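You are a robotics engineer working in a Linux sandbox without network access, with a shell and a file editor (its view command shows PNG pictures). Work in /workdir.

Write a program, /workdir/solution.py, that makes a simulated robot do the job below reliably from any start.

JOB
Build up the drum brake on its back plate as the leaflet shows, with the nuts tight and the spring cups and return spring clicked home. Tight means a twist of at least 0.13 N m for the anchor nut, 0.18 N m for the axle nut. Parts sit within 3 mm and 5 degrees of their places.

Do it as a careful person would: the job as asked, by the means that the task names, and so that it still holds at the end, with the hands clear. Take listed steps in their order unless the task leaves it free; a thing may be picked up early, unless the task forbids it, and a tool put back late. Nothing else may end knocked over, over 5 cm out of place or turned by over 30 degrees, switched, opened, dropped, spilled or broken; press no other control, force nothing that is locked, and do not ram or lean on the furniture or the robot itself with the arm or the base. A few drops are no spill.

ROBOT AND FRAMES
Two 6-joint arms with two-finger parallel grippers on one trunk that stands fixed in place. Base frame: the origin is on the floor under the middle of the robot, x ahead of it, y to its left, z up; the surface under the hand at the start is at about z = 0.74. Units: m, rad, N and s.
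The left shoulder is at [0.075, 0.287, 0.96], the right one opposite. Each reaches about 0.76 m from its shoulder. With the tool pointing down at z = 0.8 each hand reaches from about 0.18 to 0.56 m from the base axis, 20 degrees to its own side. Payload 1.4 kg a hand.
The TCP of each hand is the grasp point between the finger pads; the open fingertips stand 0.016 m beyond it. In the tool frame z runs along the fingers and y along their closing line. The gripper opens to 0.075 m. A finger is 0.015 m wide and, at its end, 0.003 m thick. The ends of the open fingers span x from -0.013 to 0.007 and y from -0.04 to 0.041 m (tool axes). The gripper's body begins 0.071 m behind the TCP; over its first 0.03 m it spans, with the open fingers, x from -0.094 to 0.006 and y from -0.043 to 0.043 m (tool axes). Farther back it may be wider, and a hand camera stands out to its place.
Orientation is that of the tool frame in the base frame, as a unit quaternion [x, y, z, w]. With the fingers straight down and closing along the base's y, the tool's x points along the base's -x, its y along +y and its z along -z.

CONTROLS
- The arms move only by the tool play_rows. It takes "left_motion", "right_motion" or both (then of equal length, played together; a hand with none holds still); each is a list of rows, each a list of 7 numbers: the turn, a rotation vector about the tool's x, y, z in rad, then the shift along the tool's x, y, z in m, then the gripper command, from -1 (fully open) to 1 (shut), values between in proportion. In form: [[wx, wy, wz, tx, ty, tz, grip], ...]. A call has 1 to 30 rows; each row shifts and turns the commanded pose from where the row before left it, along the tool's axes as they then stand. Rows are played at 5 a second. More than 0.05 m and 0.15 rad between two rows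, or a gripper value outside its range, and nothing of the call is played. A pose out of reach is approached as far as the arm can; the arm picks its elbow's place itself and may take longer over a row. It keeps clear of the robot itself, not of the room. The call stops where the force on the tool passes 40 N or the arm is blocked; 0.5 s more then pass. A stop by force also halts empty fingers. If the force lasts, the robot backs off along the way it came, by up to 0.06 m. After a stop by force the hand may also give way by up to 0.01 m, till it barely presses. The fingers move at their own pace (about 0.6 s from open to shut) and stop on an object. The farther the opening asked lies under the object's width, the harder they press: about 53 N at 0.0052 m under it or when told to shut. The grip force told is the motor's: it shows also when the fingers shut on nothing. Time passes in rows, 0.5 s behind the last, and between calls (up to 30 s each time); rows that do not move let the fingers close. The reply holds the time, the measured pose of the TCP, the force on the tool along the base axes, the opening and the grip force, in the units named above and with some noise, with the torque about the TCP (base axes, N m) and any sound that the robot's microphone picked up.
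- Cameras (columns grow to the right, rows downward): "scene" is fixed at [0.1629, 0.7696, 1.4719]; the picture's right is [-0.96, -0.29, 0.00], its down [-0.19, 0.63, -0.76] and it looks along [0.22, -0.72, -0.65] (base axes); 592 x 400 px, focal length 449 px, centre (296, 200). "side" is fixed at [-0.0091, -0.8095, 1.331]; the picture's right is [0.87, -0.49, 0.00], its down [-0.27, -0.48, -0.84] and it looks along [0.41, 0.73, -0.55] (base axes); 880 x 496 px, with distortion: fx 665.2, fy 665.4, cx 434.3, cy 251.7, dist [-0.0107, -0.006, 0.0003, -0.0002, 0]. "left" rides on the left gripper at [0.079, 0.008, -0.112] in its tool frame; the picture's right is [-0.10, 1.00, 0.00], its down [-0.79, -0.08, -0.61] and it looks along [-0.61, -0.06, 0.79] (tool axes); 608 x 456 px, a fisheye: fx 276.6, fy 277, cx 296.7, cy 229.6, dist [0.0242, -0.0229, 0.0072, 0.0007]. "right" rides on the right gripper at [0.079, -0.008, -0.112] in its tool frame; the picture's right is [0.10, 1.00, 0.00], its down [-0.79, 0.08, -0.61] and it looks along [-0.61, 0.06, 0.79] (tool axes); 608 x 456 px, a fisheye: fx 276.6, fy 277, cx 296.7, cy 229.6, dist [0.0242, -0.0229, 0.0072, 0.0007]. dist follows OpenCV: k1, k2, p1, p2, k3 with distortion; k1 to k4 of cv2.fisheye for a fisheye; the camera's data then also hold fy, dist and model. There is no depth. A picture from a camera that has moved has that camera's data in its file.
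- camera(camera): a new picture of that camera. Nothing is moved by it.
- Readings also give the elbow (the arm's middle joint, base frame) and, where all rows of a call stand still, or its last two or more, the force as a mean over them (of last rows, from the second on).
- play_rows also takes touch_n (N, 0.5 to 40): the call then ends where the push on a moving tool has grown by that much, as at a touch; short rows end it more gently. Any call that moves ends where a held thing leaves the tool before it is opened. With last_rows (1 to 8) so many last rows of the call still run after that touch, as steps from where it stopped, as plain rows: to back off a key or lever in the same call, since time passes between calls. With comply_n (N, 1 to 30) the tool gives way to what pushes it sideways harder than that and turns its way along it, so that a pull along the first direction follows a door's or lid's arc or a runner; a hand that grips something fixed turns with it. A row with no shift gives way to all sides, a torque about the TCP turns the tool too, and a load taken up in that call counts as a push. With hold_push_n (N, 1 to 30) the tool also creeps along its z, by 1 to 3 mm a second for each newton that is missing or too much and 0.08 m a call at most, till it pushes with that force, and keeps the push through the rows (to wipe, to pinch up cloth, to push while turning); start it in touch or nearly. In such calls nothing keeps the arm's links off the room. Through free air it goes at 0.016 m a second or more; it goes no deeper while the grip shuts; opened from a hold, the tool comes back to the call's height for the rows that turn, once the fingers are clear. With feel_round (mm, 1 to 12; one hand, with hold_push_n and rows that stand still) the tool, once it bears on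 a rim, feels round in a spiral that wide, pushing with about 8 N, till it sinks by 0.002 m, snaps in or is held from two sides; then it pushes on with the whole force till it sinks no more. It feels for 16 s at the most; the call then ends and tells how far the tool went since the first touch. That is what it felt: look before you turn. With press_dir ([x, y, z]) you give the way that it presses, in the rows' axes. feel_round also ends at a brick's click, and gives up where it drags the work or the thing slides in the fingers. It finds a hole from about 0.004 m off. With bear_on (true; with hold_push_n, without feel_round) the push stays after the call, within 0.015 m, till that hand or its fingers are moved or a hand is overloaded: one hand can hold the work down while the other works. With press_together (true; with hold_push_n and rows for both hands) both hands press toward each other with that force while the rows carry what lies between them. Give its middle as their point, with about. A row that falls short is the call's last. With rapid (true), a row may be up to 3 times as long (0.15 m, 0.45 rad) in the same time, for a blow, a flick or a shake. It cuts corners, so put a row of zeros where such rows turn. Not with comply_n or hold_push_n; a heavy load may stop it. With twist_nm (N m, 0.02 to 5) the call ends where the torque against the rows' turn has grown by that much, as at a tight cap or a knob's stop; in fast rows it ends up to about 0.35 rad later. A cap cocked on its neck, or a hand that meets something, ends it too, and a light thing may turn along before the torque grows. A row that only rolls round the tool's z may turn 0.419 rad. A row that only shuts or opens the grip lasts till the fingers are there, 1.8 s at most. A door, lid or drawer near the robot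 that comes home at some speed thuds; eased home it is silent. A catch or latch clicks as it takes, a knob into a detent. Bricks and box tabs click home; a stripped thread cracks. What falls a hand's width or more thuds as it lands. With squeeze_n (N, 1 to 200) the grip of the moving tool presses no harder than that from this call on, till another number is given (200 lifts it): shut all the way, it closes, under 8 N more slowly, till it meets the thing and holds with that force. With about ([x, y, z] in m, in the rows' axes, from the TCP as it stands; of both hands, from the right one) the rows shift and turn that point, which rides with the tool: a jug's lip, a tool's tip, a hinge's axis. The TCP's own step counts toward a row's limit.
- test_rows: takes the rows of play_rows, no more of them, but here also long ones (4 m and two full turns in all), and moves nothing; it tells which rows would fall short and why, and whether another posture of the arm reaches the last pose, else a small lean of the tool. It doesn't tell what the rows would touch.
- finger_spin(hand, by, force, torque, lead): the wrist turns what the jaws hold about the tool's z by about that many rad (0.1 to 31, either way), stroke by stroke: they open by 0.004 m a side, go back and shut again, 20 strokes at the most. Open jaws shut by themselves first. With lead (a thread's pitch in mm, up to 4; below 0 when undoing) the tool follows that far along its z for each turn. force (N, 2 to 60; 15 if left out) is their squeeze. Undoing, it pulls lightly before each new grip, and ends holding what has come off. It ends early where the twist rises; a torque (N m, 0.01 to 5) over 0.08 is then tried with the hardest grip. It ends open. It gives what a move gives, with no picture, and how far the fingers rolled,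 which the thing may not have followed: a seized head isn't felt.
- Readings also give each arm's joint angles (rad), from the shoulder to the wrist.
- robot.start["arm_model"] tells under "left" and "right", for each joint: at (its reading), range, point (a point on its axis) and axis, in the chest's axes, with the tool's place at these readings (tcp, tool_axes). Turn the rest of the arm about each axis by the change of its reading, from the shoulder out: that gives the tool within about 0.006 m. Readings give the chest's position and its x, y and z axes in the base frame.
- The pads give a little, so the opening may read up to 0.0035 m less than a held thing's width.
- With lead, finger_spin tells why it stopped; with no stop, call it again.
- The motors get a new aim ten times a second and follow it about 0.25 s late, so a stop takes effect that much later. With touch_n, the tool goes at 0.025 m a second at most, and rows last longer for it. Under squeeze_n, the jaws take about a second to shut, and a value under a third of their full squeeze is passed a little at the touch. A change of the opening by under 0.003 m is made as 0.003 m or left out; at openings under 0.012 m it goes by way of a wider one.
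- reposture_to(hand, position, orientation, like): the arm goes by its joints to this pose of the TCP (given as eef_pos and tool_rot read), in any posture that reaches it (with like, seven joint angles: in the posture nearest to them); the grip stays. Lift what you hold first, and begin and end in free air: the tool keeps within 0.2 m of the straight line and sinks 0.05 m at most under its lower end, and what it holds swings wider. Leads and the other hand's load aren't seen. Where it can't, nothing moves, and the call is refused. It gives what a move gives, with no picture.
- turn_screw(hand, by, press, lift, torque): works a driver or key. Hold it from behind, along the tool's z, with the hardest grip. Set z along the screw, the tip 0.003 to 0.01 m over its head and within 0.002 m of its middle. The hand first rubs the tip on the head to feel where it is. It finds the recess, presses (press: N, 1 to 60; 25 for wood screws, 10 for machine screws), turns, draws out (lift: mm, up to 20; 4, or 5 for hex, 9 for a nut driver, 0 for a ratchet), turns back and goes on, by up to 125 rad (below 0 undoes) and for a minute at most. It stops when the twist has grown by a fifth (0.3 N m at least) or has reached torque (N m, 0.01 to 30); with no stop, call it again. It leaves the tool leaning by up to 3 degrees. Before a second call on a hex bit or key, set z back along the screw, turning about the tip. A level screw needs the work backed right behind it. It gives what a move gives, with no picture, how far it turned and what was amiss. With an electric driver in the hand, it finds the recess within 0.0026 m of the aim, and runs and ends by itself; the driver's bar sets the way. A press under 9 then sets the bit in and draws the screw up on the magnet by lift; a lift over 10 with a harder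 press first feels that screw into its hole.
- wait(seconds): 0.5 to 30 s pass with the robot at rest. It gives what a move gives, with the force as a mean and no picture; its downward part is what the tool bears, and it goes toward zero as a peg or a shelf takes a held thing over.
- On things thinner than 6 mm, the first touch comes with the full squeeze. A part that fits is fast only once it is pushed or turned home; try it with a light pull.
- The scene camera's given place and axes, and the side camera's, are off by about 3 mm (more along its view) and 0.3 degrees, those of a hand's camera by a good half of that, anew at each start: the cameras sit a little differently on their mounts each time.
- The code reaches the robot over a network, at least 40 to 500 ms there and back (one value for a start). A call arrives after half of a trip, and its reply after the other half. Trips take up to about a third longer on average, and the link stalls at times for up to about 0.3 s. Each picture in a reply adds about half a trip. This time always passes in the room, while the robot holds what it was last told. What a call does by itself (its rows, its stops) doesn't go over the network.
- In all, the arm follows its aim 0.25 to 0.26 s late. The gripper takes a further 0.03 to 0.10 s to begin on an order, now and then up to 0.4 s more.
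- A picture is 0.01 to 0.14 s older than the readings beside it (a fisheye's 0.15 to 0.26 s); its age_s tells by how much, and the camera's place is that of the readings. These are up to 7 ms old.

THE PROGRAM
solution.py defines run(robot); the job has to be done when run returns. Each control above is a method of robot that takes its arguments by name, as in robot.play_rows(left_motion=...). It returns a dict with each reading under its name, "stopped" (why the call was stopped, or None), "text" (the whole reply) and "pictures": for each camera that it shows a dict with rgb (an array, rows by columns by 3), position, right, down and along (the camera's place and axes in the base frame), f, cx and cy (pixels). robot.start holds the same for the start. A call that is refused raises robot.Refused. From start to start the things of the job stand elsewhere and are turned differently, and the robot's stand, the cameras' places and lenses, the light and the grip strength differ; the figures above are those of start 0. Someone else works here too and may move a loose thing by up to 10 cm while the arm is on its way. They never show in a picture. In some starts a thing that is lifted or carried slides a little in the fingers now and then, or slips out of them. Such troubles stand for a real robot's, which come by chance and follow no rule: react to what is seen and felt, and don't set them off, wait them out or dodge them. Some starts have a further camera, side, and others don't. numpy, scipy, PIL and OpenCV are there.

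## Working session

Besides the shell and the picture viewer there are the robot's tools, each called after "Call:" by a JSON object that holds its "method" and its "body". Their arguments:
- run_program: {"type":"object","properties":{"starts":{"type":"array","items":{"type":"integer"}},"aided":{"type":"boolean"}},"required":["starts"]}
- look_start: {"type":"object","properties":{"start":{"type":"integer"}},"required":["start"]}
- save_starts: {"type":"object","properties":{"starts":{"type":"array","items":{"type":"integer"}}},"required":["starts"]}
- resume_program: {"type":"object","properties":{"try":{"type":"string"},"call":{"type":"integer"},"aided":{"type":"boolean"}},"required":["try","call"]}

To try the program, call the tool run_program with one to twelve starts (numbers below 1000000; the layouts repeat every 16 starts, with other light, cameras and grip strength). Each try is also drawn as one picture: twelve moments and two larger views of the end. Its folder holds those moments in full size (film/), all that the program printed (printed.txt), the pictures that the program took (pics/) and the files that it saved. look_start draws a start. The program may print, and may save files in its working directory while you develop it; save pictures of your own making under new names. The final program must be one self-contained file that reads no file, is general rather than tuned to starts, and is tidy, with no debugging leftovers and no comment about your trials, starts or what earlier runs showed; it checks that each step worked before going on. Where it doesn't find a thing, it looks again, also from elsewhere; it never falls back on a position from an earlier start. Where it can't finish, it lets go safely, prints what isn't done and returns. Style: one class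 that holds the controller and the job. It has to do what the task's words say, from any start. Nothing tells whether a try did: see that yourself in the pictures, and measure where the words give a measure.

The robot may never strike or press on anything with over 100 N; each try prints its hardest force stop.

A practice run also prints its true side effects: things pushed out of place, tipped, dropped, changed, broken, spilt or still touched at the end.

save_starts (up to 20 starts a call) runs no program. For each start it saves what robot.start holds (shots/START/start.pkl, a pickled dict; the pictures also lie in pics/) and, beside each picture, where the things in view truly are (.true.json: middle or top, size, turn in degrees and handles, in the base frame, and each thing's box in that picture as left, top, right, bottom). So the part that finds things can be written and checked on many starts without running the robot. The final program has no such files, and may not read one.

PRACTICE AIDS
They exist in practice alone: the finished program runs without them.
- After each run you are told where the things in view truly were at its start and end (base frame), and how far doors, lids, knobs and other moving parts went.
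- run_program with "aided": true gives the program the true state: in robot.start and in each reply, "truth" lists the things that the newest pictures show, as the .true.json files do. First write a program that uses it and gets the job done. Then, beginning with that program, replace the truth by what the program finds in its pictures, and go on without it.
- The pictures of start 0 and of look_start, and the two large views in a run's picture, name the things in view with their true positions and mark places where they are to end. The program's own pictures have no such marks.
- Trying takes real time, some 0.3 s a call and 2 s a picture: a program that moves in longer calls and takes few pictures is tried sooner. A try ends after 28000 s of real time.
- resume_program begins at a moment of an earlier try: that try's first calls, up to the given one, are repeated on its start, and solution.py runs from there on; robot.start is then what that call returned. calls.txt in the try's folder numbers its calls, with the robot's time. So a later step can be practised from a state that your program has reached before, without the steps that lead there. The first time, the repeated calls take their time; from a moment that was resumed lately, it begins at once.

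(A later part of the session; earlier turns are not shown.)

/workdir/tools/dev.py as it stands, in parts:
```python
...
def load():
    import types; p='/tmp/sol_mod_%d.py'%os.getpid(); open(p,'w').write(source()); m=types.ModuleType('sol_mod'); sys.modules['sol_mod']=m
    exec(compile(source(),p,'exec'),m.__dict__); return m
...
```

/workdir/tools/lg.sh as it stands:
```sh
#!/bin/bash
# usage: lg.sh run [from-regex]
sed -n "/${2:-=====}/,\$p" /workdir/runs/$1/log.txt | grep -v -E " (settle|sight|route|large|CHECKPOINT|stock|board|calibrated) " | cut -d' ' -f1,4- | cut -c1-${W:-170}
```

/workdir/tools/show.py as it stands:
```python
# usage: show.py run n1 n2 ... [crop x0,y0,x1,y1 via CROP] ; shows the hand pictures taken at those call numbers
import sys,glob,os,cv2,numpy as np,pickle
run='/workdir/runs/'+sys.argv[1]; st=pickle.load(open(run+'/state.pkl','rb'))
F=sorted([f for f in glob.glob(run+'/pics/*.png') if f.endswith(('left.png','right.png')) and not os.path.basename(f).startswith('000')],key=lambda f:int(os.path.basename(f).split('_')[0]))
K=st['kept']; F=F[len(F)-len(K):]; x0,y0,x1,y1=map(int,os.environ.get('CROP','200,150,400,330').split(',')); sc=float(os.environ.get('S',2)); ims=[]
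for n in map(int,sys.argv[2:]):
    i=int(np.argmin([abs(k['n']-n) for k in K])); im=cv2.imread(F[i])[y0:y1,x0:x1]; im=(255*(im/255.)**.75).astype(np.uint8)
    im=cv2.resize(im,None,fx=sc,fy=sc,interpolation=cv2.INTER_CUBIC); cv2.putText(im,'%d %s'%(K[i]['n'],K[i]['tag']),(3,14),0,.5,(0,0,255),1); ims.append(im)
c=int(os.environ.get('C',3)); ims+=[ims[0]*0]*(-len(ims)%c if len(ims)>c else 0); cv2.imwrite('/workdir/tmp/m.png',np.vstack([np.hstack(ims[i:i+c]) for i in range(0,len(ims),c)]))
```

View /workdir/tmp/m.png

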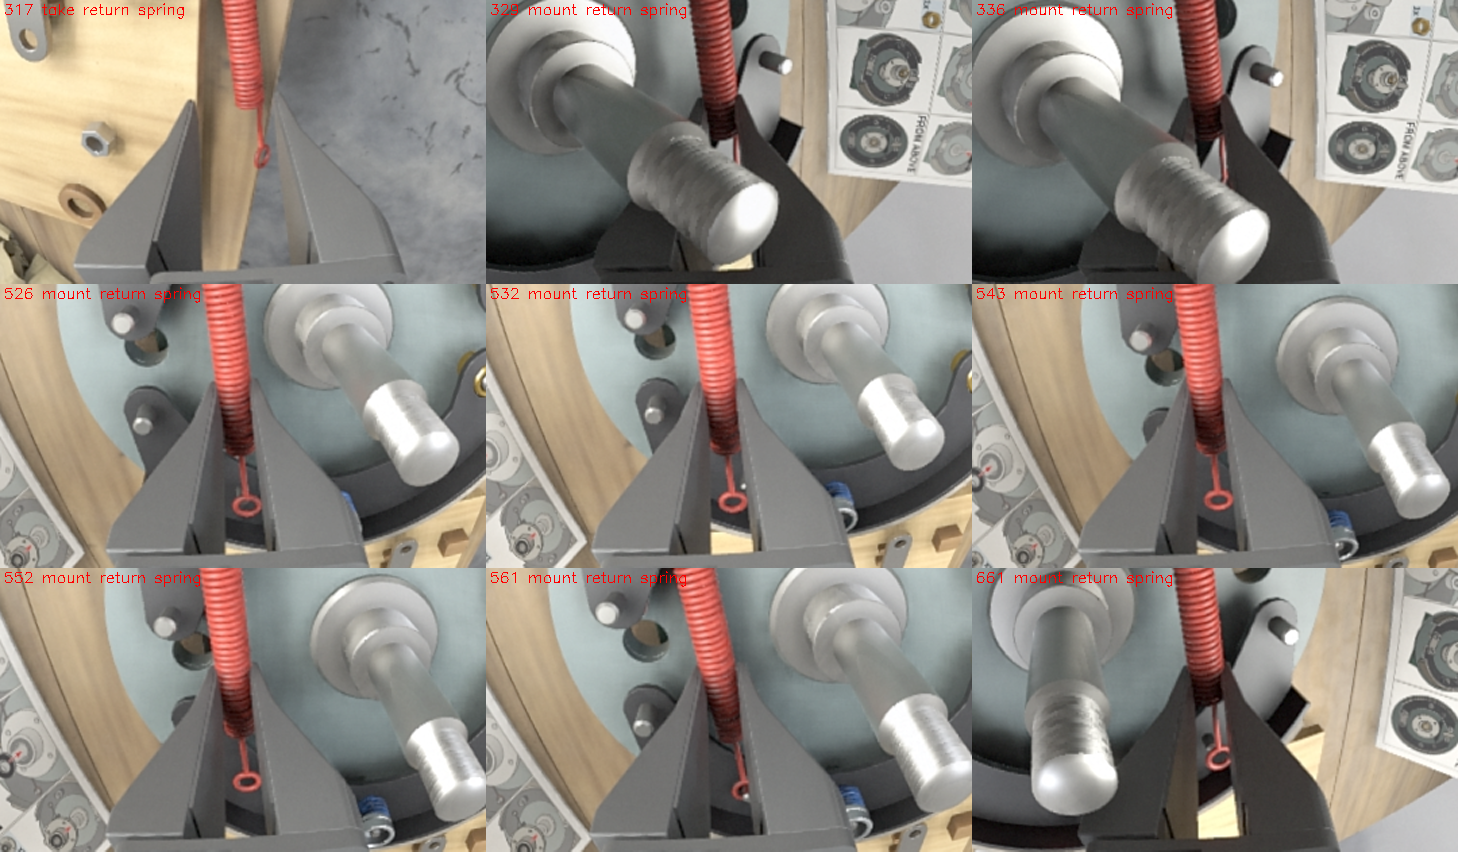

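```bash
cd /workdir; echo 51; W=190 tools/lg.sh 018_start51 "===== 1 " | head -60; echo 62;  W=190 tools/lg.sh 018_start62 "===== 1 " | head -70
```

```text
51
84 ===== 1 anchor bush
89 inspected anchor bush [0.2665 0.1754 0.7501] 0 0.409 anchor bush/0:0.41 cam bush/0:0.14 axle nut/90:0.14
89 plan anchor bush ('left', 0.05, 10) False
91 resight anchor bush 0.481 [1.22 0.16 -0.32]
97 shut left 17 0 46.3
103 inspected anchor bush [0.2668 0.1759 0.7501] 0 0.395 anchor bush/0:0.39 cam bush/0:0.15 cam bush/0:0.14
103 plan anchor bush ('left', 0.05, 10) False
106 resight anchor bush 0.497 [1.19 -0.88 -1.06]
112 shut left 17 0 46.1
118 inspected anchor bush [0.2668 0.1752 0.7498] 1.21e-06 0.399 anchor bush/0:0.40 cam bush/0:0.14 anchor bush/90:0.13
118 plan anchor bush ('left', 0.08, 10) False
121 resight anchor bush 0.493 [1.32 0.09 -0.66]
127 shut left 17 0 46.1
133 inspected anchor bush [0.2669 0.1756 0.7496] 1.21e-06 0.414 anchor bush/0:0.41 axle nut/90:0.15 cam bush/0:0.14
133 plan anchor bush ('left', 0.09, 10) False
135 resight anchor bush 0.461 [0.8554 -0.4937 -0.1919]
141 shut left 17 0 46.1
147 inspected anchor bush [0.2668 0.1757 0.7501] 1.21e-06 0.404 anchor bush/0:0.40 cam bush/0:0.16 cam bush/0:0.16
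147 plan anchor bush ('left', 0.05, 10) False
150 resight anchor bush 0.51 [0.7287 -0.2318 -0.4736]
156 shut left 17 0 46
162 inspected anchor bush [0.2667 0.1757 0.7501] 0 0.385 anchor bush/0:0.38 cam bush/0:0.14 cam bush/0:0.13
162 plan anchor bush ('left', 0.05, 10) False
164 resight anchor bush 0.462 [1.01 0.23 -0.09]
170 shut left 17 0 46
176 inspected anchor bush [0.2667 0.1761 0.75] 1.71e-06 0.42 anchor bush/0:0.42 anchor bush/90:0.16 cam bush/0:0.15
176 plan anchor bush ('left', 0.05, 10) False
178 resight anchor bush 0.469 [0.64 -1.12 -0.42]
184 shut left 17 0 46.1
190 inspected anchor bush [0.2669 0.1759 0.7497] 0 0.407 anchor bush/0:0.41 cam bush/0:0.14 cam bush/0:0.14
190 plan anchor bush ('left', 0.08, 10) False
192 resight anchor bush 0.509 [1.36 -0.33 -0.25]
198 shut left 17 0 46.3
204 inspected anchor bush [0.2671 0.1759 0.7499] 0 0.42 anchor bush/0:0.42 axle nut/90:0.16 anchor bush/90:0.14
204 plan anchor bush ('left', 0.07, 10) False
207 resight anchor bush 0.517 [0.658 -0.5491 -0.7535]
213 shut left 17 0 45.9
219 inspected anchor bush [0.266 0.1758 0.7499] 0 0.362 anchor bush/0:0.36 cam bush/0:0.14 cam bush/0:0.14
219 plan anchor bush ('left', 0.07, 10) False
222 resight anchor bush 0.518 [2.07 -0.22 -0.41]
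228 shut left 17 0 45.9
230 RESULT 1 anchor bush False
230 end 505 123
62
94 ===== 1 anchor bush
98 inspected axle nut [0.6194 -0.2379 0.7547] 35.7 0.268 axle nut/37:0.26 anchor bush/37:0.18 anchor bush/90:0.12
103 inspected cam bush [0.6143 0.3678 0.7499] 0 0.381 cam bush/0:0.37 anchor bush/0:0.23 anchor bush/0:0.23
157 inspected cam bush [0.6146 0.3684 0.7509] 0 0.412 cam bush/0:0.40 anchor bush/0:0.25 anchor bush/0:0.25
206 inspected axle nut [0.6215 -0.2397 0.7545] 36 0.233 axle nut/35:0.21 anchor bush/90:0.17 anchor bush/37:0.16
211 inspected cam bush [0.6142 0.3682 0.7502] 0 0.373 cam bush/0:0.35 anchor bush/0:0.24 anchor bush/0:0.23
215 RESULT 1 anchor bush False
215 end 567 229
```

```bash
cd /workdir; grep -E "^(8[4-9]|9[0-9]|10[0-3]) " runs/018_start51/log.txt | cut -c1-200; grep -E "^#(9[0-9]) " -A3 runs/018_start51/replies.txt | cut -c1-200 | head -60; CROP=120,120,480,330 S=1.35 C=3 python tools/show.py 018_start51 86 91 101 
```

```text
84 219 747 sight right 0.449 659 [-0.2351 -0.4976 -0.1927] [-0.0973 -0.0944 0.0713]
84 219 747 located 0.449 [0.0136 -0.8922 -0.1302]
84 219 748 check anchor bush [0.2726 0.1636 0.011 -0.0463 -0.0073 -0.022 -0.0293 -0.0641 -0.0776 -0.0699] [-0.7126 0.1595 -0.9128] [0.0045 -0.017 -0]
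84 219 748   TRUE anchor bush [-0.0961 0.2652 -0.4181] 0 None
84 219 748 RESULT 0 anchor bush True
84 219 748 CHECKPOINT 84 check anchor bush
84 219 748 ===== 1 anchor bush
84 219 748 route right 4.75 0.87
85 223 753 route left 5 0.84
87 227 762 route left 5 0.84
89 232 772 inspected anchor bush [0.2665 0.1754 0.7501] 0 0.409 anchor bush/0:0.41 cam bush/0:0.14 axle nut/90:0.14
89 232 773 plan anchor bush ('left', 0.05, 10) False
89 232 773 route left 0.458 0.84
90 241 781 settle left [0.25 0.00 0.17 -0.37 0.06 -0.01] [-0.1536 -0.9545 -0.542]
91 241 785 resight anchor bush 0.481 [1.22 0.16 -0.32]
92 242 786 settle left [0.33 -3.91 -1.17 5.49 0.04 0.22] [-3.12 -0.08 17.88]
93 243 787 settle left [0.34 -3.88 -1.20 5.49 0.04 0.23] [-3.03 -0.18 17.88]
94 244 789 settle left [0.32 -3.89 -1.18 5.49 0.04 0.21] [-3.03 -0.08 17.88]
95 244 790 settle left [0.33 -3.89 -1.16 5.46 0.04 0.22] [-3.12 -0.08 17.78]
97 246 792 shut left 17 0 46.3
99 250 797 route left 1.41 0.87
101 255 806 route left 5 0.84
103 260 816 inspected anchor bush [0.2668 0.1759 0.7501] 0 0.395 anchor bush/0:0.39 cam bush/0:0.15 cam bush/0:0.14
103 260 816 plan anchor bush ('left', 0.05, 10) False
103 260 816 route left 1.63 0.84
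#90 play_rows {'left_motion': 30}
time_s: 240.9
left joints allow a turn about the tool's z of: [1.571, -2.094]
#92 play_rows {'left_motion': 22}
time_s: 242.2
left hand out of reach, approached as far as the arm can: row 3 (row 3: the arm would meet the robot's body; short by 0.004 m and 0.0 rad)
left joints allow a turn about the tool's z of: [1.571, -2.094]
#93 play_rows {'left_motion': 16}
time_s: 242.9
left hand out of reach, approached as far as the arm can: row 1 (row 1: the arm would meet the robot's body; short by 0.01 m and 0.0 rad)
left joints allow a turn about the tool's z of: [1.571, -2.094]
#94 play_rows {'left_motion': 16}
time_s: 243.7
left hand out of reach, approached as far as the arm can: row 1 (row 1: the arm would meet the robot's body; short by 0.01 m and 0.0 rad)
left joints allow a turn about the tool's z of: [1.571, -2.094]
#95 play_rows {'left_motion': 16}
time_s: 244.4
left hand out of reach, approached as far as the arm can: row 1 (row 1: the arm would meet the robot's body; short by 0.01 m and 0.0 rad)
left joints allow a turn about the tool's z of: [1.571, -2.094]
#96 play_rows {'left_motion': 1}
time_s: 245.2
left joints allow a turn about the tool's z of: [1.571, -2.094]
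#97 play_rows {'left_motion': 1, 'squeeze_n': 200}
time_s: 246.1
left joints allow a turn about the tool's z of: [1.571, -2.094]
#98 play_rows {'left_motion': 1}
time_s: 247.1
left joints allow a turn about the tool's z of: [1.571, -2.094]
#99 play_rows {'left_motion': 11}
time_s: 249.9
left joints allow a turn about the tool's z of: [2.094, -2.094]
#100 play_rows {'left_motion': 19}
```

View /workdir/tmp/m.png

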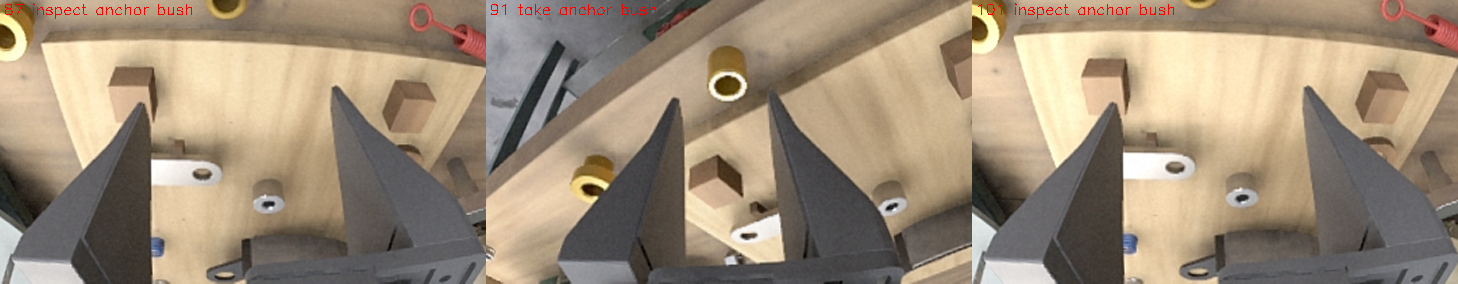

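```bash
cd /workdir; grep -c "out of reach" runs/01[678]*/replies.txt | grep -v ":0"; grep -h "out of reach" runs/01[678]*/replies.txt | sed 's/.*(row [0-9]*: //; s/; short.*//' | sort | uniq -c; grep -E " stock " runs/018_start62/log.txt | cut -d' ' -f1,4- | cut -c1-170; grep -i "bush" runs/018_start62/printed.txt | cut -c1-300; python - <<'E'
import json
for f in ['shots/14/pics/000_scene.true.json']:
    d=json.load(open('/workdir/'+f)); 
    for t in (d['things'] if isinstance(d,dict) and 'things' in d else d): print({k:v for k,v in t.items() if k in('name','middle','top','size','turn')})
E
```

```text
runs/017_start32/replies.txt:1
runs/017_start36/replies.txt:5
runs/018_start48/replies.txt:3
runs/018_start49/replies.txt:3
runs/018_start51/replies.txt:40
runs/018_start59/replies.txt:2
      3 joint 4 at its end (1 is at the shoulder)
     51 the arm would meet the robot's body
59 stock hub [0.4257 -0.4302 0.781] 0.175 {'hub': 0.54}
59 stock link [0.4728 0.1427 0.7647] 2.59 {'link': 0.53}
59 stock right shoe [0.5965 -0.4287 0.7697] 1.02 {'right shoe': 0.45}
59 stock camshaft [0.4787 0.3871 0.7665] 0.987 {'camshaft': 0.41}
59 stock left shoe [0.6128 0.2632 0.7716] 5.39 {'left shoe': 0.27}
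59 stock return spring [0.3692 0.3501 0.7504] 111 {'return spring': 0.23}
59 stock steady spring [0.5608 -0.2893 0.7606] 0.601 {'steady spring': 0.39}
59 stock steady spring [0.5813 0.1252 0.7619] 0.409 {'steady spring': 0.37}
59 stock cup [0.3953 -0.1514 0.746] 0.338 {'roller': 0.2, 'cup': 0.39, 'anchor nut': 0.21}
59 stock roller [0.6627 0.1698 0.7617] 0.238 {'cup': 0.32, 'anchor nut': 0.18, 'roller': 0.5}
59 stock anchor bush [0.4904 0.3464 0.7516] 88.7 {'cam bush': 0.1, 'anchor bush': 0.12}
59 stock anchor nut [0.5667 -0.3848 0.7591] 0.127 {'cup': 0.38, 'washer': 0.19, 'roller': 0.34, 'anchor nut': 0.51}
59 stock anchor bush [0.4114 -0.257 0.7641] 1.35 {'axle nut': 0.03, 'anchor bush': 0.36, 'cam bush': 0.13}
59 stock roller [0.4857 -0.2587 0.7613] 1.11 {'cup': 0.35, 'anchor nut': 0.27, 'roller': 0.56}
59 stock anchor bush [0.607 -0.2385 0.7482] 90.5 {'axle nut': 0.06, 'anchor bush': 0.21}
59 stock cam bush [0.6119 0.3678 0.7519] 1.21 {'axle nut': 0.18, 'cam bush': 0.44, 'anchor bush': 0.28}
59 stock anchor bush [0.6188 -0.237 0.7573] 0.0993 {'cam bush': -0.13, 'axle nut': -0.09, 'anchor bush': 0.17}
59 stock cup [0.7634 0.3496 0.7435] 90 {'camshaft': 0.01, 'roller': 0.06, 'cup': 0.08}
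59 stock washer [0.426 -0.3048 0.7639] 2.04 {'camshaft': 0.09, 'washer': 0.55}
59 stock roller [0.6761 -0.4758 0.7639] 89.9 {'cup': 0.13, 'roller': 0.2}
59 stock cup [0.7507 0.2869 0.7489] 178 {'anchor nut': 0.28, 'cup': 0.42, 'roller': 0.32}
59 stock cup [0.4035 0.1923 0.7585] 0.552 {'roller': -0.05, 'anchor nut': 0.22, 'cup': 0.28}
148 stock hub [0.4252 -0.4301 0.7815] 0.154 {'hub': 0.63}
148 stock link [0.4727 0.1425 0.7654] 1.66 {'link': 0.47}
148 stock left shoe [0.614 0.2626 0.7715] 0.671 {'left shoe': 0.43}
148 stock right shoe [0.5955 -0.4265 0.7706] 1.82 {'right shoe': 0.37}
148 stock return spring [0.3813 0.3657 0.7355] 82.2 {'return spring': 0.17}
148 stock anchor bush [0.4902 0.346 0.7517] 91.3 {'axle nut': 0.11, 'cam bush': 0.11, 'anchor bush': 0.21}
148 stock roller [0.6626 0.1693 0.762] 0.658 {'cup': 0.24, 'roller': 0.47}
148 stock cup [0.3957 -0.1515 0.7461] 0.877 {'anchor nut': 0.21, 'cup': 0.41, 'washer': 0.18}
148 stock steady spring [0.5803 0.1248 0.7628] 1.4 {'steady spring': 0.38}
148 stock roller [0.4856 -0.2583 0.7611] 0.547 {'cup': 0.26, 'roller': 0.49, 'anchor nut': 0.21}
148 stock steady spring [0.5606 -0.2893 0.7617] 0.506 {'steady spring': 0.38}
148 stock cam bush [0.6143 0.3684 0.7499] 1.65 {'cam bush': 0.27, 'axle nut': 0.14, 'anchor bush': 0.17}
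148 stock anchor nut [0.5676 -0.3832 0.7578] 0.497 {'anchor nut': 0.49, 'roller': 0.13, 'cup': 0.27}
148 stock washer [0.4257 -0.3043 0.7639] 1.78 {'anchor nut': 0.06, 'camshaft': 0.07, 'roller': 0.09, 'washer': 0.42}
148 stock cup [0.4037 0.1922 0.7589] 0.473 {'cup': 0.35, 'anchor nut': 0.19, 'roller': 0.01}
148 stock camshaft [0.3697 -0.4828 0.7509] 86.1 {'cup': 0.22, 'anchor nut': 0.39, 'roller': 0.41, 'camshaft': 0.46}
148 stock camshaft [0.4784 0.3872 0.7672] 1.98 {'roller': 0.01, 'cup': 0.04, 'anchor nut': 0.06, 'camshaft': 0.31}
148 stock camshaft [0.7004 -0.4797 0.748] 80.2 {'roller': 0.08, 'washer': 0.11, 'camshaft': 0.14}
202 stock hub [0.4258 -0.4319 0.7796] 0.544 {'hub': 0.55}
202 stock link [0.4728 0.1421 0.7644] 1.09 {'link': 0.53}
202 stock left shoe [0.6142 0.2631 0.7712] 1.35 {'left shoe': 0.43}
202 stock camshaft [0.4783 0.3878 0.7675] 2.67 {'camshaft': 0.41}
202 stock right shoe [0.5933 -0.4297 0.7706] 1.77 {'right shoe': 0.35}
202 stock return spring [0.3799 0.3512 0.7552] 50.8 {'return spring': 0.13}
202 stock steady spring [0.5809 0.1254 0.7619] 1.43 {'steady spring': 0.39}
202 stock anchor bush [0.4957 0.3461 0.7617] 85.4 {'axle nut': 0.1, 'cam bush': 0.15, 'anchor bush': 0.16}
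202 stock cup [0.3953 -0.1512 0.7464] 0.13 {'roller': 0.19, 'anchor nut': 0.23, 'cup': 0.36}
202 stock anchor nut [0.7585 0.3445 0.7479] 89.2 {'anchor nut': 0.2, 'roller': 0.07, 'cup': 0.16}
202 stock camshaft [0.3982 -0.4738 0.779] 0.207 {'camshaft': 0.22}
202 stock steady spring [0.5605 -0.2896 0.762] 1.25 {'steady spring': 0.41}
202 stock cup [0.4628 -0.4962 0.7467] 83.6 {'camshaft': -0.06, 'roller': 0.08, 'anchor nut': 0.09, 'cup': 0.13}
202 stock roller [0.4853 -0.2587 0.7614] 0.109 {'cup': 0.31, 'roller': 0.58, 'anchor nut': 0.2}
202 stock roller [0.6626 0.1702 0.7621] 0.476 {'anchor nut': 0.0, 'cup': 0.26, 'roller': 0.53}
202 stock cam bush [0.6116 0.368 0.753] 1.65 {'axle nut': 0.21, 'anchor bush': 0.27, 'cam bush': 0.43}
202 stock anchor bush [0.6217 -0.2366 0.7525] 0.442 {'cam bush': -0.13, 'axle nut': 0.15, 'anchor bush': 0.15}
202 stock cup [0.4033 0.192 0.7581] 0.681 {'cup': 0.33, 'roller': 0.06, 'anchor nut': 0.24}
202 stock washer [0.4252 -0.3052 0.7641] 1.29 {'roller': 0.12, 'cup': 0.18, 'washer': 0.52}
202 stock anchor nut [0.5662 -0.3856 0.7603] 0.708 {'roller': 0.26, 'anchor nut': 0.43, 'cup': 0.29}
202 stock roller [0.378 -0.4818 0.7481] 88.6 {'cup': 0.2, 'anchor nut': 0.25, 'roller': 0.28}
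202 stock camshaft [0.5633 -0.4777 0.7642] 82.4 {'anchor nut': -0.02, 'roller': -0.0, 'cup': 0.05, 'camshaft': 0.09}
202 stock camshaft [0.3525 0.3396 0.7674] 0.762 {'cup': 0.12, 'camshaft': 0.15}
202 stock anchor nut [0.7516 0.2872 0.7482] 0.12 {'cup': 0.4, 'anchor nut': 0.46, 'roller': 0.24}
202 stock roller [0.3988 0.3162 0.7647] 90.4 {'cup': 0.14, 'camshaft': 0.15, 'anchor nut': 0.17, 'roller': 0.32}
202 stock camshaft [0.4023 0.2548 0.7632] 86.6 {'camshaft': 0.24, 'cup': 0.13, 'anchor nut': 0.19}
202 stock camshaft [0.3595 -0.2703 0.7522] 83.3 {'cup': -0.12, 'anchor nut': -0.09, 'camshaft': 0.08}
failed 1 anchor bush
{'name': 'anchor bush', 'size': [0.017, 0.017, 0.019]}
{'name': 'left trailer brakeshoe', 'size': [0.108, 0.193, 0.034]}
{'name': 'cam roller', 'size': [0.021, 0.021, 0.014]}
{'name': 'blue steady spring', 'size': [0.016, 0.015, 0.014]}
{'name': 'anchor bush', 'size': [0.017, 0.017, 0.019]}
{'name': 'right trailer brakeshoe', 'size': [0.108, 0.193, 0.034]}
{'name': 'cam roller', 'size': [0.021, 0.021, 0.014]}
{'name': 'blue steady spring', 'size': [0.016, 0.015, 0.014]}
{'name': 'flanged cam bush', 'size': [0.028, 0.028, 0.021]}
{'name': 'brake camshaft', 'size': [0.019, 0.042, 0.05]}
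{'name': 'anchor link', 'size': [0.072, 0.024, 0.005]}
{'name': 'alloy hub', 'size': [0.096, 0.096, 0.052]}
{'name': 'black axle washer', 'size': [0.036, 0.036, 0.004]}
{'name': 'spring cup', 'size': [0.019, 0.019, 0.009]}
{'name': 'anchor nut', 'size': [0.017, 0.02, 0.01]}
{'name': 'spring cup', 'size': [0.019, 0.019, 0.009]}
```

View /workdir/runs/018_start62/film/11_567s.png

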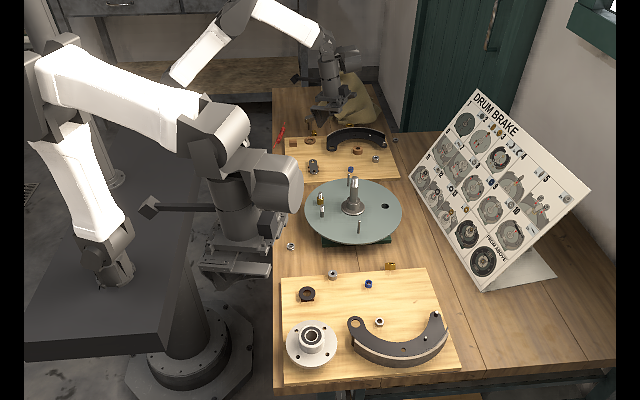

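```bash
cd /workdir; python - <<'E'
import pickle
st=pickle.load(open('runs/018_start62/state.pkl','rb'))
print([(k['n'],k['tag'][:12]) for k in st['kept'] if 'insp' in k['tag']]); print(st.keys()); print(st['kept'][30].keys())
E
cat tools/runs.py; cat tmp/t35.py | head -50
```

```text
[(61, 'inspect anch'), (63, 'inspect anch'), (96, 'inspect anch'), (98, 'inspect anch'), (101, 'inspect cam '), (103, 'inspect cam '), (151, 'inspect anch'), (153, 'inspect anch'), (155, 'inspect cam '), (157, 'inspect cam '), (204, 'inspect anch'), (206, 'inspect anch'), (209, 'inspect cam '), (211, 'inspect cam '), (213, 'inspect anch'), (215, 'inspect anch')]
dict_keys(['kept', 'boards', 'plate', 'hands', 'sightings'])
dict_keys(['n', 'hand', 'joints', 'lag', 'width', 'pose', 'tag', 'held', 'grip', 'grasp', 'local', 'truth', 'mounted', 'loose'])
import sys; sys.path.insert(0,'/workdir/tools')
from dev import *
M=load(); R=M.Record; MM=1e-3; DEG=np.pi/180
class Stub:
    def __init__(s): s.start=pickle.load(open('/workdir/shots/0/start.pkl','rb'))
class Job(M.BrakeBuilder):
    def note(s,*a):
        if s.verbose: print(*[np.round(x,3) if isinstance(x,(float,np.ndarray,np.floating)) else x for x in a])
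    def keep(s,v): pass
    verbose=False
_sh=None
def loadrun(run,repose=True,only=None,tail=False):
    global _sh
    if _sh is not None: Job.make_shapes=lambda s:_sh
    J=Job(Stub()); _sh=J.shapes; st=pickle.load(open(run+'/state.pkl','rb')); J.plate.pose=J.leaflet.pose=st['plate']; J.plate_guess=st['plate'][:3,3].copy(); H={h.name:h for h in J.hands}
    for n,h in H.items():
        h.model,h.mount=st['hands'][n]
        if len(h.model)>18: J.set_model(h,np.r_[h.model,np.zeros(23-len(h.model))])
    J.sightings=[R(**{**x,'hand':H[x['hand']]}) for x in st['sightings']]
    V=[]; T={}; J.boards=[J.body(*b) for b in st.get('boards',[])]
    F=sorted([f for f in glob.glob(run+'/pics/*.png') if f.endswith(('left.png','right.png')) and not os.path.basename(f).startswith('000')],key=lambda f:int(os.path.basename(f).split('_')[0]))
    for k,f in zip(st['kept'],F[len(F)-len(st['kept']):] if tail else F):
        assert k['hand'] in f; f=[f]
        if only and not only(k): continue
        v=J.make_view(pic(f[0])); v.__dict__.update(k); v.hand=H[k['hand']]; v.lit=v.free.copy(); J.mask_gripper(v); v.f=f[0]
        if repose: J.repose(v)
        V.append(v); t=k['truth']
        for t in (t['things'] if isinstance(t,dict) else t or []): T[t['name'],tuple(t['centre'])]=t
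    return J,V,list(T.values())
def zoom(J,v,c,half,px=300,gamma=0.8):
    # perspective crop looking at point c, up = world z
    d=c-v.pose[:3,3]; d/=np.linalg.norm(d); r=np.cross(d,[0,0,1]); r/=np.linalg.norm(r); u=np.cross(d,r); a=np.linspace(-half,half,px); A,B=np.meshgrid(a,a)
    im=J.sample(v.rgb,J.project(v,c+A[...,None]*r+B[...,None]*u),cv2.INTER_CUBIC)[:,:,::-1]
    return (255*(im/255.)**gamma).astype(np.uint8)
def ortho(J,v,pose,x0,x1,y0,y1,z=0,ppm=4,grid=10,gamma=0.8):
    # top view in the frame 'pose' (mm); x up, y left
    xs=np.arange(x1,x0,-1/ppm); ys=np.arange(y1,y0,-1/ppm); Y,X=np.meshgrid(ys,xs)
    im=J.sample(v.rgb,J.project(v,J.carry(pose,np.stack([X,Y,0*X+z],-1)*MM)),cv2.INTER_CUBIC)[:,:,::-1]
    im=(255*(im/255.)**gamma).astype(np.uint8).copy()
    if grid:
        for x in range(int(np.ceil(x0/grid))*grid,int(x1)+1,grid):
            for y in range(int(np.ceil(y0/grid))*grid,int(y1)+1,grid):
                cv2.circle(im,(int(round((y1-y)*ppm)),int(round((x1-x)*ppm))),2 if x%50==0 and y%50==0 else 1,(0,255,255),-1)
            if x%(2*grid)==0: cv2.putText(im,str(x),(0,int((x1-x)*ppm)+4),0,.4,(0,0,255),1)
        for y in range(int(np.ceil(y0/grid))*grid,int(y1)+1,grid):
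            if y%(2*grid)==0: cv2.putText(im,str(y),(int((y1-y)*ppm)-10,10),0,.4,(0,0,255),1)
    return im
def withfound(s,only=lambda k:k['tag']=='survey'):
    J,V,T=loadrun('runs/009_start%d'%s,only=only); f=pickle.load(open('tmp/found%d.pkl'%s,'rb'))
    J.boards=[J.body(*b) for b in f['boards']]; J.loose=[J.body(*b[:2]) for b in f['B'][:5]]
    for h,m in zip(J.hands,f['models']): h.model=m
    for v in V: J.repose(v)
    for v,p in zip([v for v in V if v.tag=='survey'],f['poses']): v.pose=p
    return J,V,T
# offline test of inspections
import sys; sys.path.insert(0,'/workdir/tools')
from runs import *
import time
NAME={'anchor bush':'anchor bush','left trailer brakeshoe':'left shoe','right trailer brakeshoe':'right shoe','cam roller':'roller','blue steady spring':'steady spring','flanged cam bush':'cam bush','brake camshaft':'camshaft','anchor link':'link','alloy hub':'hub','black axle washer':'washer','spring cup':'cup','anchor nut':'anchor nut'}
def pairs(run):
    J,V,T=loadrun(run,repose=False,only=lambda k:(k['tag'] or '').startswith('inspect')); G=[]
    for v in V:
        if G and len(G[-1])==1 and G[-1][0].tag==v.tag and v.n-G[-1][0].n<=3: G[-1].append(v)
        else: G.append([v])
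    return J,G
def truths(vs):
    T={}
    for v in vs:
        t=v.truth
        for x in (t['things'] if isinstance(t,dict) else t or []): T[x['name'],tuple(np.round(x['centre'],2))]=x
    return list(T.values())
if __name__=='__main__':
    ims=[]
    for run in sys.argv[1:]:
        J,G=pairs('runs/'+run)
        for vs in G:
            v=vs[0]; J.mounted=[J.body(*b) for b in v.mounted]; J.loose=[J.body(*b[:2]) for b in v.loose]
            aim=lambda b:sum(np.linalg.norm(J.project(w,J.middle(b))-[300,235]) for w in vs)
            part=min([b for b in J.loose if b.kind==v.tag[8:]],key=aim); t0=time.time()
            found=J.examine(part,vs); T=truths(vs); out=''
            for f in found[:1]:
                t=min(T,key=lambda t:np.linalg.norm(t['centre']-J.middle(f)),default=None); d=(J.middle(f)-t['centre'])/MM if t else np.full(3,99)
                out='%-13s %.2f tilt %3.0f '%(f.kind,f.score,np.arccos(np.clip(f.pose[2,2],-1,1))/DEG)+('%s %s t%s dz %.1f'%('ok ' if NAME[t['name']]==f.kind else 'BAD',NAME[t['name']],t.get('tilt'),d[2]) if np.linalg.norm(d)<25 else '-')+' '+str(getattr(f,'rivals',''))
            print(run[4:],v.n,'%-13s ->'%part.kind,out,'%.1fs'%(time.time()-t0))
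            b=found[0] if found else part
            if os.environ.get('SHOW') and (os.environ['SHOW']=='all' or str(v.n) in os.environ['SHOW'].split()):
                for w in vs:
                    im=overlay(J,w,[b],s=2,gamma=.7) if b.kind in M.LARGE else overlay(J,w,[b],s=3,size=66,gamma=.7); im=cv2.resize(im,(200,200)); cv2.putText(im,str(v.n),(2,12),0,.45,(255,0,0),1); ims.append(im)
    if ims:
        ims+=[ims[0]*0]*(-len(ims)%6); cv2.imwrite('tmp/m.png',np.vstack([np.hstack(ims[i:i+6]) for i in range(0,len(ims),6)]))
```

```bash
cd /workdir; CROP=200,130,400,290 S=1.8 C=4 python tools/show.py 018_start62 96 98 151 153 204 206 213 215; sed -n 1,140p src/60_find.py | sed -n '/def colour_near/,$p' | head -5; sed -n '/def blobs/,$p' src/60_find.py
```

```text
    def blobs(self, views, known):
        """Places where something small, and not yet known, stands out from its ground; the plainest first."""
        x0, x1, y0, y1 = WORK_AREA
        grid = np.stack(np.meshgrid(np.arange(x0, x1, MAP_CELL), np.arange(y0, y1, MAP_CELL), [0.0], indexing="ij"), -1)[:, :, 0]
        grid[..., 2] = self.floor_under(grid, [self.plate, *self.boards, *self.mounted]) + 7 * MM
        total, cover = np.zeros(grid.shape[:2]), np.zeros(grid.shape[:2])
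        for view in views:
            eye = view.pose[:3, 3]
            cosine = (eye - grid)[..., 2] / np.linalg.norm(eye - grid, axis=-1)
            seen = cosine > 0.62
            pixels = self.project(view, grid[seen])
            size = int(0.024 * view.lens.fx / (eye[2] - self.table_height())) * 2 + 1
            red, green, blue = np.moveaxis(np.log(cv2.GaussianBlur(view.rgb, (0, 0), 0.8) + 10.0), -1, 0)
            tint, light = (np.clip(image, 0, 255).astype(np.uint8) for image in ((blue - red) * 80 + 160, green * 70 - 150))
            odd = np.maximum(np.abs(tint - cv2.medianBlur(tint, size).astype(np.float32)) - 5,
                             0.6 * (light - cv2.medianBlur(light, size).astype(np.float32)) - 10)
            weight = np.zeros(seen.shape)
            weight[seen] = self.sample(view.free & (1 - self.silhouettes(view, known)), pixels, cv2.INTER_NEAREST)
            weight *= cosine ** 5 / (eye[2] - self.table_height()) ** 2
            total[seen] += weight[seen] * self.sample(np.clip(odd / 20, 0, 1), pixels)
            cover += weight
        odd = cv2.GaussianBlur(total / (cover + 0.5), (0, 0), 2.2)
        odd -= cv2.GaussianBlur(odd, (0, 0), 5) * 0.7
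        self.odd = odd  #dev
        peaks = (odd >= cv2.dilate(odd, np.ones((7, 7)))) & (odd > BLOB_FLOOR)
        peaks[peaks] = self.distance([self.leaflet], grid[peaks]) > 5 * MM
        order = np.argsort(-odd[peaks])
        return list(zip(odd[peaks][order], grid[peaks][order]))

    def floor_under(self, points, bodies, stands=False):
        """The height of the table, or of the bodies' broad level faces or even their low stands, under each point."""
        floor = np.full(points.shape[:-1], self.table_height())
        for body in bodies:
            for prism in body.shape.prisms:
                if prism.radius > 0.06 and prism.high - prism.low < 0.013 or stands and prism.high < 0.01:
                    over = self.outline_distance(prism, self.carry(self.inverse(body.pose), points * [1, 1, 0] + UP * body.pose[2, 3])) < 0
                    floor[over] = np.maximum(floor[over], body.pose[2, 3] + prism.high)
        return floor

    def silhouettes(self, view, bodies):
        """A mask of the bodies in a view, with a thin margin, but without the broad faces that things may lie on."""
        mask = np.zeros_like(view.free)
        for body in bodies:
            loose = any(body is other for other in self.loose)
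            patches = [] if body.shape.prisms else [ball[:3] + ball[3] * np.vstack([np.eye(3), -np.eye(3)]) for ball in body.shape.balls]
            for prism in body.shape.prisms:
                if loose or prism.radius < 0.06:
                    low, high = (np.c_[prism.loops[0], np.full(len(prism.loops[0]), level)] for level in (prism.low, prism.high))
                    patches += [high, *np.stack([low, high, np.roll(high, 1, 0), np.roll(low, 1, 0)], 1)]
            if patches:
                pixels = self.project(view, self.carry(body.pose, np.vstack(patches))).round().astype(np.int32)
                for patch in np.split(pixels, np.cumsum([len(patch) for patch in patches])[:-1]):
                    cv2.fillPoly(mask, [patch if body.shape.prisms else cv2.convexHull(patch)], 1)
        return cv2.dilate(mask, np.ones((5, 5)))

    def guesses(self, view, spot, kinds, tilts=None):
        """For the likeliest kinds and ways of lying, the best match near a spot in one view."""
        trials, best = [], {}
        for kind in kinds:
            span = max(0.008, 0.4 * (self.shapes[kind].high - self.shapes[kind].low).max())
            for turn in self.rest_turns(kind, 30 if tilts else 15 if KINDS[kind].order else 22.5, tilts):
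                body = self.grounded(self.laid(kind, turn, spot, 0))
                body.pose[:3, 3] += self.along_sight(view, spot, self.middle(body)[2]) - self.middle(body)
                trials.append((self.snap(body, view, span), (kind, round(turn[2, 2], 1)), body))
        for _, manner, body in sorted(trials, key=lambda trial: -trial[0]):
            best.setdefault(manner, body)
        for body in best.values():
            body.pose[:3, 3] += self.along_sight(view, self.middle(body), self.middle(self.grounded(body))[2]) - self.middle(body)
        return list(best.values())[:6]

    @staticmethod
    def along_sight(view, point, height):
        sight = point - view.pose[:3, 3]
        return point + sight * (height - point[2]) / sight[2]

    def triangulate(self, body, views, others, tilt=0.03):
        """Slides a body along the first view's line of sight to where the other views bear it out."""
        middle = self.middle(body)
        places = np.array([self.along_sight(views[0], middle, middle[2] + rise) for rise in np.arange(-0.016, 0.0161, 0.001)])
        support = np.zeros(len(places))
        for view in views[1:]:
            edges = self.visible_edges(view, [body], others)
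            if len(edges.points):
                support += self.edge_support(view, edges, self.project(view, places) - self.project(view, middle), 1.0) @ edges.weights
        if support.max() > 0:
            body.pose = self.frame(places[np.argmax(support)] - middle) @ body.pose
        return self.refine(body, views, 3 * MM, 4 * MM, tilt, 0.1, (2, 1.2, 0.8), others)

    def find_small(self, views, spot, kinds):
        """Rival fits of small parts near a spot, best first."""
        chosen, known = self.clearest(views, self.laid("cup", np.eye(3), spot, spot[2] - 7 * MM), 4), self.obstacles()
        if not chosen:
            return []
        colour = self.colour_near(chosen[0], spot)
        rivals = [self.refine(body, chosen[:1], 3 * MM, 3 * MM, 0.03, 0.2, (2, 1.2, 0.8), known)
                  for body in self.guesses(chosen[0], spot, [kind for kind in kinds if KINDS[kind].colour == colour])]
        rivals = [self.triangulate(body, chosen, known) for body in rivals if body.score > 0.12]
        return sorted(rivals, key=lambda body: -body.score)
```

View /workdir/tmp/m.png

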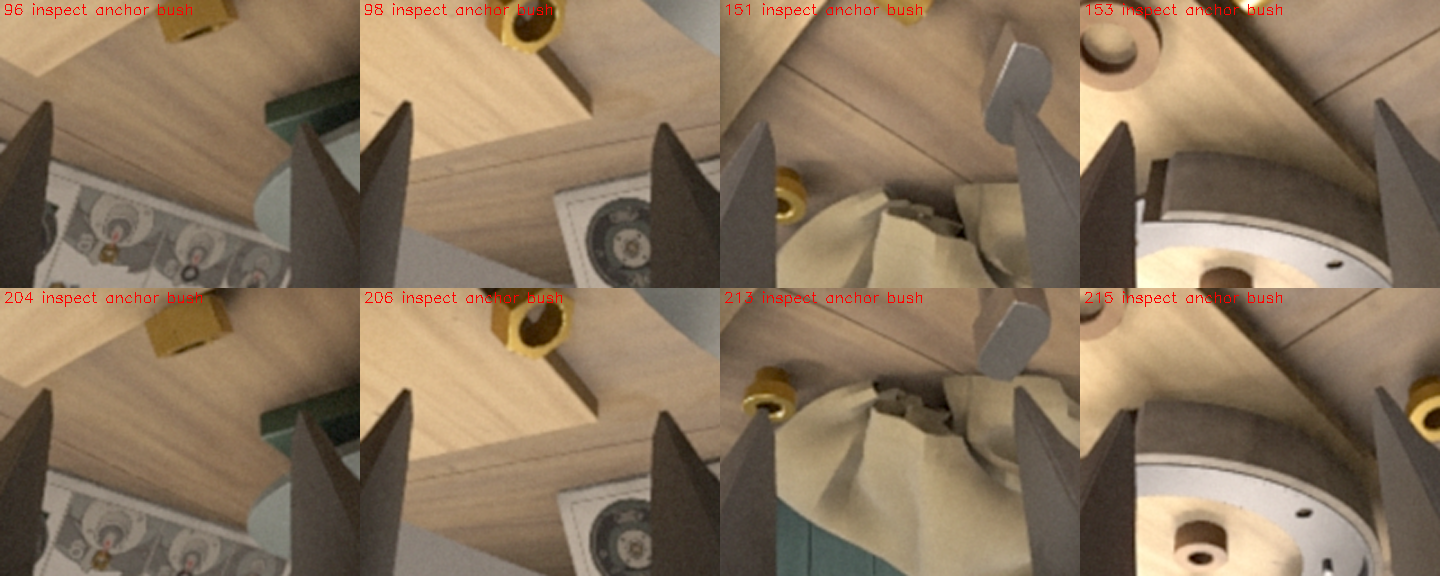

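```bash
cd /workdir; CROP=230,70,370,180 S=2.6 C=4 python tools/show.py 018_start62 151 153 213 215; export OMP_NUM_THREADS=1 OPENBLAS_NUM_THREADS=1; cp tmp/m.png tmp/m1.png; cat src/20_vision.py; sed -n '/def colour_near/,/def blobs/p' src/60_find.py
```

```text
    # ------------------------------------------------------------------ pictures

    @staticmethod
    def lens_project(lens, points):
        """Pixels of points that are given in a camera's frame."""
        x, y, z = np.moveaxis(points, -1, 0)
        k = lens.dist
        if lens.fisheye:
            r = np.hypot(x, y) + 1e-12
            angle = np.arctan2(r, z)
            s = np.minimum(angle * angle, 2.5)
            gain = angle * (1 + s * (k[0] + s * (k[1] + s * (k[2] + s * k[3])))) / r
            u, v = x * gain, y * gain
        else:
            a, b = x / np.maximum(z, 1e-3), y / np.maximum(z, 1e-3)
            s = np.minimum(a * a + b * b, 1.0)
            gain = 1 + s * (k[0] + s * (k[1] + s * k[4]))
            u = a * gain + 2 * k[2] * a * b + k[3] * (s + 2 * a * a)
            v = b * gain + k[2] * (s + 2 * b * b) + 2 * k[3] * a * b
        return np.stack([lens.fx * u + lens.cx, lens.fy * v + lens.cy], -1)

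    def project(self, view, points):
        return self.lens_project(view.lens, self.carry(self.inverse(view.pose), points))

    @staticmethod
    def sight_lines(view, pixels):
        """The directions in which a hand's camera sees pixels."""
        lens, k = view.lens, view.lens.dist
        flat = (pixels - [lens.cx, lens.cy]) / [lens.fx, lens.fy]
        angle = bent = np.linalg.norm(flat, axis=-1, keepdims=True) + 1e-9
        for _ in range(3):
            angle = bent / np.polyval([k[3], k[2], k[1], k[0], 1], angle ** 2)
        return np.concatenate([flat / bent * np.sin(angle), np.cos(angle)], -1) @ view.pose[:3, :3].T

    def make_view(self, picture):
        """A picture with its lens, its given pose and its fields of edge strength and direction."""
        lens = Record(fx=picture["f"], fy=picture.get("fy", picture["f"]), cx=picture["cx"], cy=picture["cy"],
                      dist=np.r_[picture.get("dist", []), np.zeros(5)], fisheye=picture.get("model") == "fisheye")
        left, _, right = np.linalg.svd(np.array([picture["right"], picture["down"], picture["along"]], float).T)
        rgb = np.ascontiguousarray(picture["rgb"][..., :3], np.uint8)
        free = np.zeros(rgb.shape[:2], np.uint8)
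        free[3:-3, 3:-3] = 1
        if lens.fisheye:
            rows, columns = np.indices(free.shape)
            free[np.hypot((columns - lens.cx) / lens.fx, (rows - lens.cy) / lens.fy) > 1.06] = 0
        return Record(rgb=rgb, lens=lens, pose=self.frame(picture["position"], left @ right), free=free, fields=None)

    @staticmethod
    def edge_fields(view):
        """Per pixel: colour structure tensor and slope of the light; edge direction (angle doubled) times clarity."""
        if view.fields is None:
            rgb = view.rgb.astype(np.float32)
            light, tone = (cv2.GaussianBlur(image, (0, 0), 0.6) for image in ((rgb / 255) ** 2.2, np.sqrt(rgb + 12) * 20))
            slope = np.sqrt((cv2.Scharr(light, -1, 1, 0) ** 2 + cv2.Scharr(light, -1, 0, 1) ** 2).sum(2))
            gx, gy = cv2.Scharr(tone, -1, 1, 0) / 32, cv2.Scharr(tone, -1, 0, 1) / 32
            xx, yy, xy = (gx * gx).mean(2), (gy * gy).mean(2), (gx * gy).mean(2)
            tensor = np.dstack([xx + yy, xx - yy, 2 * xy, slope])
            crest = (slope / (cv2.dilate(slope, np.ones((3, 3))) + 1e-6)) ** 2
            crest *= np.clip(5 * (1 - cv2.GaussianBlur(slope, (0, 0), 2.5) / (slope + 1e-6)), 0, 1)
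            clarity = crest * view.free / (tensor[..., 0] + GRAIN_FLOOR ** 2)
            view.fields = Record(tensor=tensor, direction=tensor[..., 1:3] * clarity[..., None])
        return view.fields

    @staticmethod
    def sample(image, pixels, mode=cv2.INTER_LINEAR):
        flat = pixels.reshape(-1, 2).astype(np.float32)
        padded = np.zeros((len(flat) // 512 + 1, 512, 2), np.float32)
        padded.reshape(-1, 2)[:len(flat)] = flat
        values = cv2.remap(image, padded, None, mode).reshape(-1, *image.shape[2:])
        return values[:len(flat)].reshape(pixels.shape[:-1] + image.shape[2:])

    def visible_edges(self, view, bodies, others=()):
        """The edge points of the bodies that the view should show, with their pixels and normals."""
        eye = view.pose[:3, 3]
        contours = [self.contour(body, eye) for body in bodies]
        points, directions, twins = (np.concatenate(column) for column in zip(*contours))
        pixels = self.project(view, points)
        keep = np.flatnonzero(self.sample(view.free, pixels, cv2.INTER_NEAREST))
        keep = keep[~self.hidden([*bodies, *others], points[keep], eye)]
        along = self.project(view, points[keep] + directions[keep] * 0.1 * MM) - pixels[keep]
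        length = np.linalg.norm(along, axis=1) + 1e-9
        normals = np.c_[along[:, 1], -along[:, 0]] / length[:, None]
        apart = np.abs(((self.project(view, points[keep] + twins[keep]) - pixels[keep]) * normals).sum(1))
        distinct = np.where(twins[keep].any(1), np.clip((apart - 2) / 4, 0, 0.7), 1)
        return Record(points=points[keep], pixels=pixels[keep], normals=normals, weights=np.minimum(length * 6, 1) * distinct)

    def edge_support(self, view, edges, shifts=((0, 0),), blur=0.0):
        """How well the picture bears out each edge point (-1 to 1), for each shift in pixels."""
        field = self.edge_fields(view).direction
        if blur:
            field = cv2.GaussianBlur(field, (0, 0), blur)
        values = self.sample(field, edges.pixels + np.asarray(shifts, float)[:, None])
        nx, ny = edges.normals.T
        return values[..., 0] * (nx * nx - ny * ny) + values[..., 1] * 2 * nx * ny

    def edge_offsets(self, view, edges, reach):
        """For each edge point the way along its normal to the likeliest edge in the picture, and its worth."""
        steps = np.arange(-np.ceil(2 * reach + 1), np.ceil(2 * reach + 1) + 0.1, 0.5)
        pixels = edges.pixels[:, None] + edges.normals[:, None] * steps[:, None]
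        tensor = self.sample(self.edge_fields(view).tensor, pixels, cv2.INTER_CUBIC)
        nx, ny = edges.normals.T[..., None]
        aligned = tensor[..., 1] * (nx * nx - ny * ny) + tensor[..., 2] * 2 * nx * ny
        before, here, after = tensor[:, :-2, 3], tensor[:, 1:-1, 3], tensor[:, 2:, 3]
        worth = (np.maximum(aligned, 0) / (np.abs(tensor[..., 0]) + EDGE_FLOOR ** 2))[:, 1:-1] ** 2
        worth *= (here >= before) & (here > after) & (self.sample(view.free, pixels[:, 1:-1], cv2.INTER_NEAREST) > 0)
        best = np.argmax(worth * np.abs(tensor[:, 1:-1, 0]) ** 0.15 * np.exp(-0.5 * (steps[1:-1] / reach) ** 2), axis=1)
        pick = np.arange(len(best)), best
        bend = np.minimum(before[pick] - 2 * here[pick] + after[pick], -1e-9)
        fine = np.clip(0.25 * (before[pick] - after[pick]) / bend, -0.25, 0.25)
        return steps[1:-1][best] + fine, worth[pick] * edges.weights

    def edge_slopes(self, view, edges, pivot):
        """How each edge point moves along its normal as the bodies shift and turn in the pivot's axes."""
        gradient = np.stack([((self.project(view, edges.points + axis * 1e-5) - edges.pixels) * edges.normals).sum(1)
                             for axis in pivot[:3, :3].T], 1) / 1e-5
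        return np.c_[gradient, np.cross(self.carry(self.inverse(pivot), edges.points), gradient)]

    def fit(self, bodies, views, pivot, spread, reaches=(3, 2, 1.2, 0.8), others=(), start=np.zeros(6)):
        """The rigid move of the bodies, about the pivot and within its spread, that best fits the views.

        Its score is the mean support of the edges, averaged with that in the direction where it is poorest."""
        prior = np.diag(1 / np.maximum(spread, 1e-6) ** 2)
        state, back = np.array(start, float), self.inverse(pivot)
        for reach in (*reaches, None):
            moved_pivot = pivot @ self.frame(state[:3], state[3:])
            move = moved_pivot @ back
            moved = [Record(shape=body.shape, pose=move @ body.pose) for body in bodies]
            edges = [self.visible_edges(view, moved, others) for view in views]
            axes = self.frame(moved_pivot[:3, 3], pivot[:3, :3])
            slopes = np.vstack([self.edge_slopes(*pair, axes) for pair in zip(views, edges)])
            if reach is None:
                break
            offsets, worth = np.hstack([self.edge_offsets(*pair, reach) for pair in zip(views, edges)])
            step = np.zeros(6)
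            for scale in (reach, reach * 0.6, reach * 0.45):
                weights = worth / (1 + ((offsets - slopes @ step) / scale) ** 2) ** 2 / EDGE_NOISE ** 2
                information = slopes.T @ (slopes * weights[:, None])
                step = np.linalg.solve(information + prior, slopes.T @ (weights * offsets) - prior @ state)
            state = state + step
        support = np.concatenate([self.edge_support(*pair)[0] for pair in zip(views, edges)])
        weights = np.concatenate([edge.weights for edge in edges])
        bearings = np.arctan2(slopes[:, 1], slopes[:, 0]) - np.arange(0, np.pi, np.pi / 6)[:, None]
        facing = weights * np.cos(bearings) ** 4
        score = (support @ weights / (weights.sum() + 8) + (facing @ support / (facing.sum(1) + 3)).min()) / 2
        return Record(move=move, state=state, information=information, amount=weights.sum(), score=score)

    def best_shifts(self, view, edges, span, count=1):
        """The shifts in pixels, within a span, at which the edges match the picture best."""
        step = max(1.0, span / 14)
        line = np.arange(-span, span + 0.1, step)
        shifts = np.stack(np.meshgrid(line, line), -1)
        scores = (self.edge_support(view, edges, shifts.reshape(-1, 2), 0.7 * step) @ edges.weights).reshape(len(line), -1)
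        peaks = np.argwhere(scores >= cv2.dilate(scores, np.ones((3, 3))))
        peaks = sorted(map(tuple, peaks), key=lambda peak: -scores[peak])[:count]
        return [(scores[peak], shifts[peak]) for peak in peaks]

    def colour_near(self, view, spot):
        rings = np.vstack([self.arc(radius) for radius in (2.5, 5, 7.5)]) * MM
        red, green, blue = self.sample(view.rgb, self.project(view, spot + np.c_[rings, np.zeros(len(rings))])).T + 4.0
        shares = {"red": np.mean(red > 1.65 * np.maximum(green, blue)), "blue": np.mean(blue > 1.45 * red),
                  "brass": np.mean((blue < 0.42 * red) & (green > 0.6 * red)), "grey": 0.2}
        return max(shares, key=shares.get)

    def blobs(self, views, known):
```

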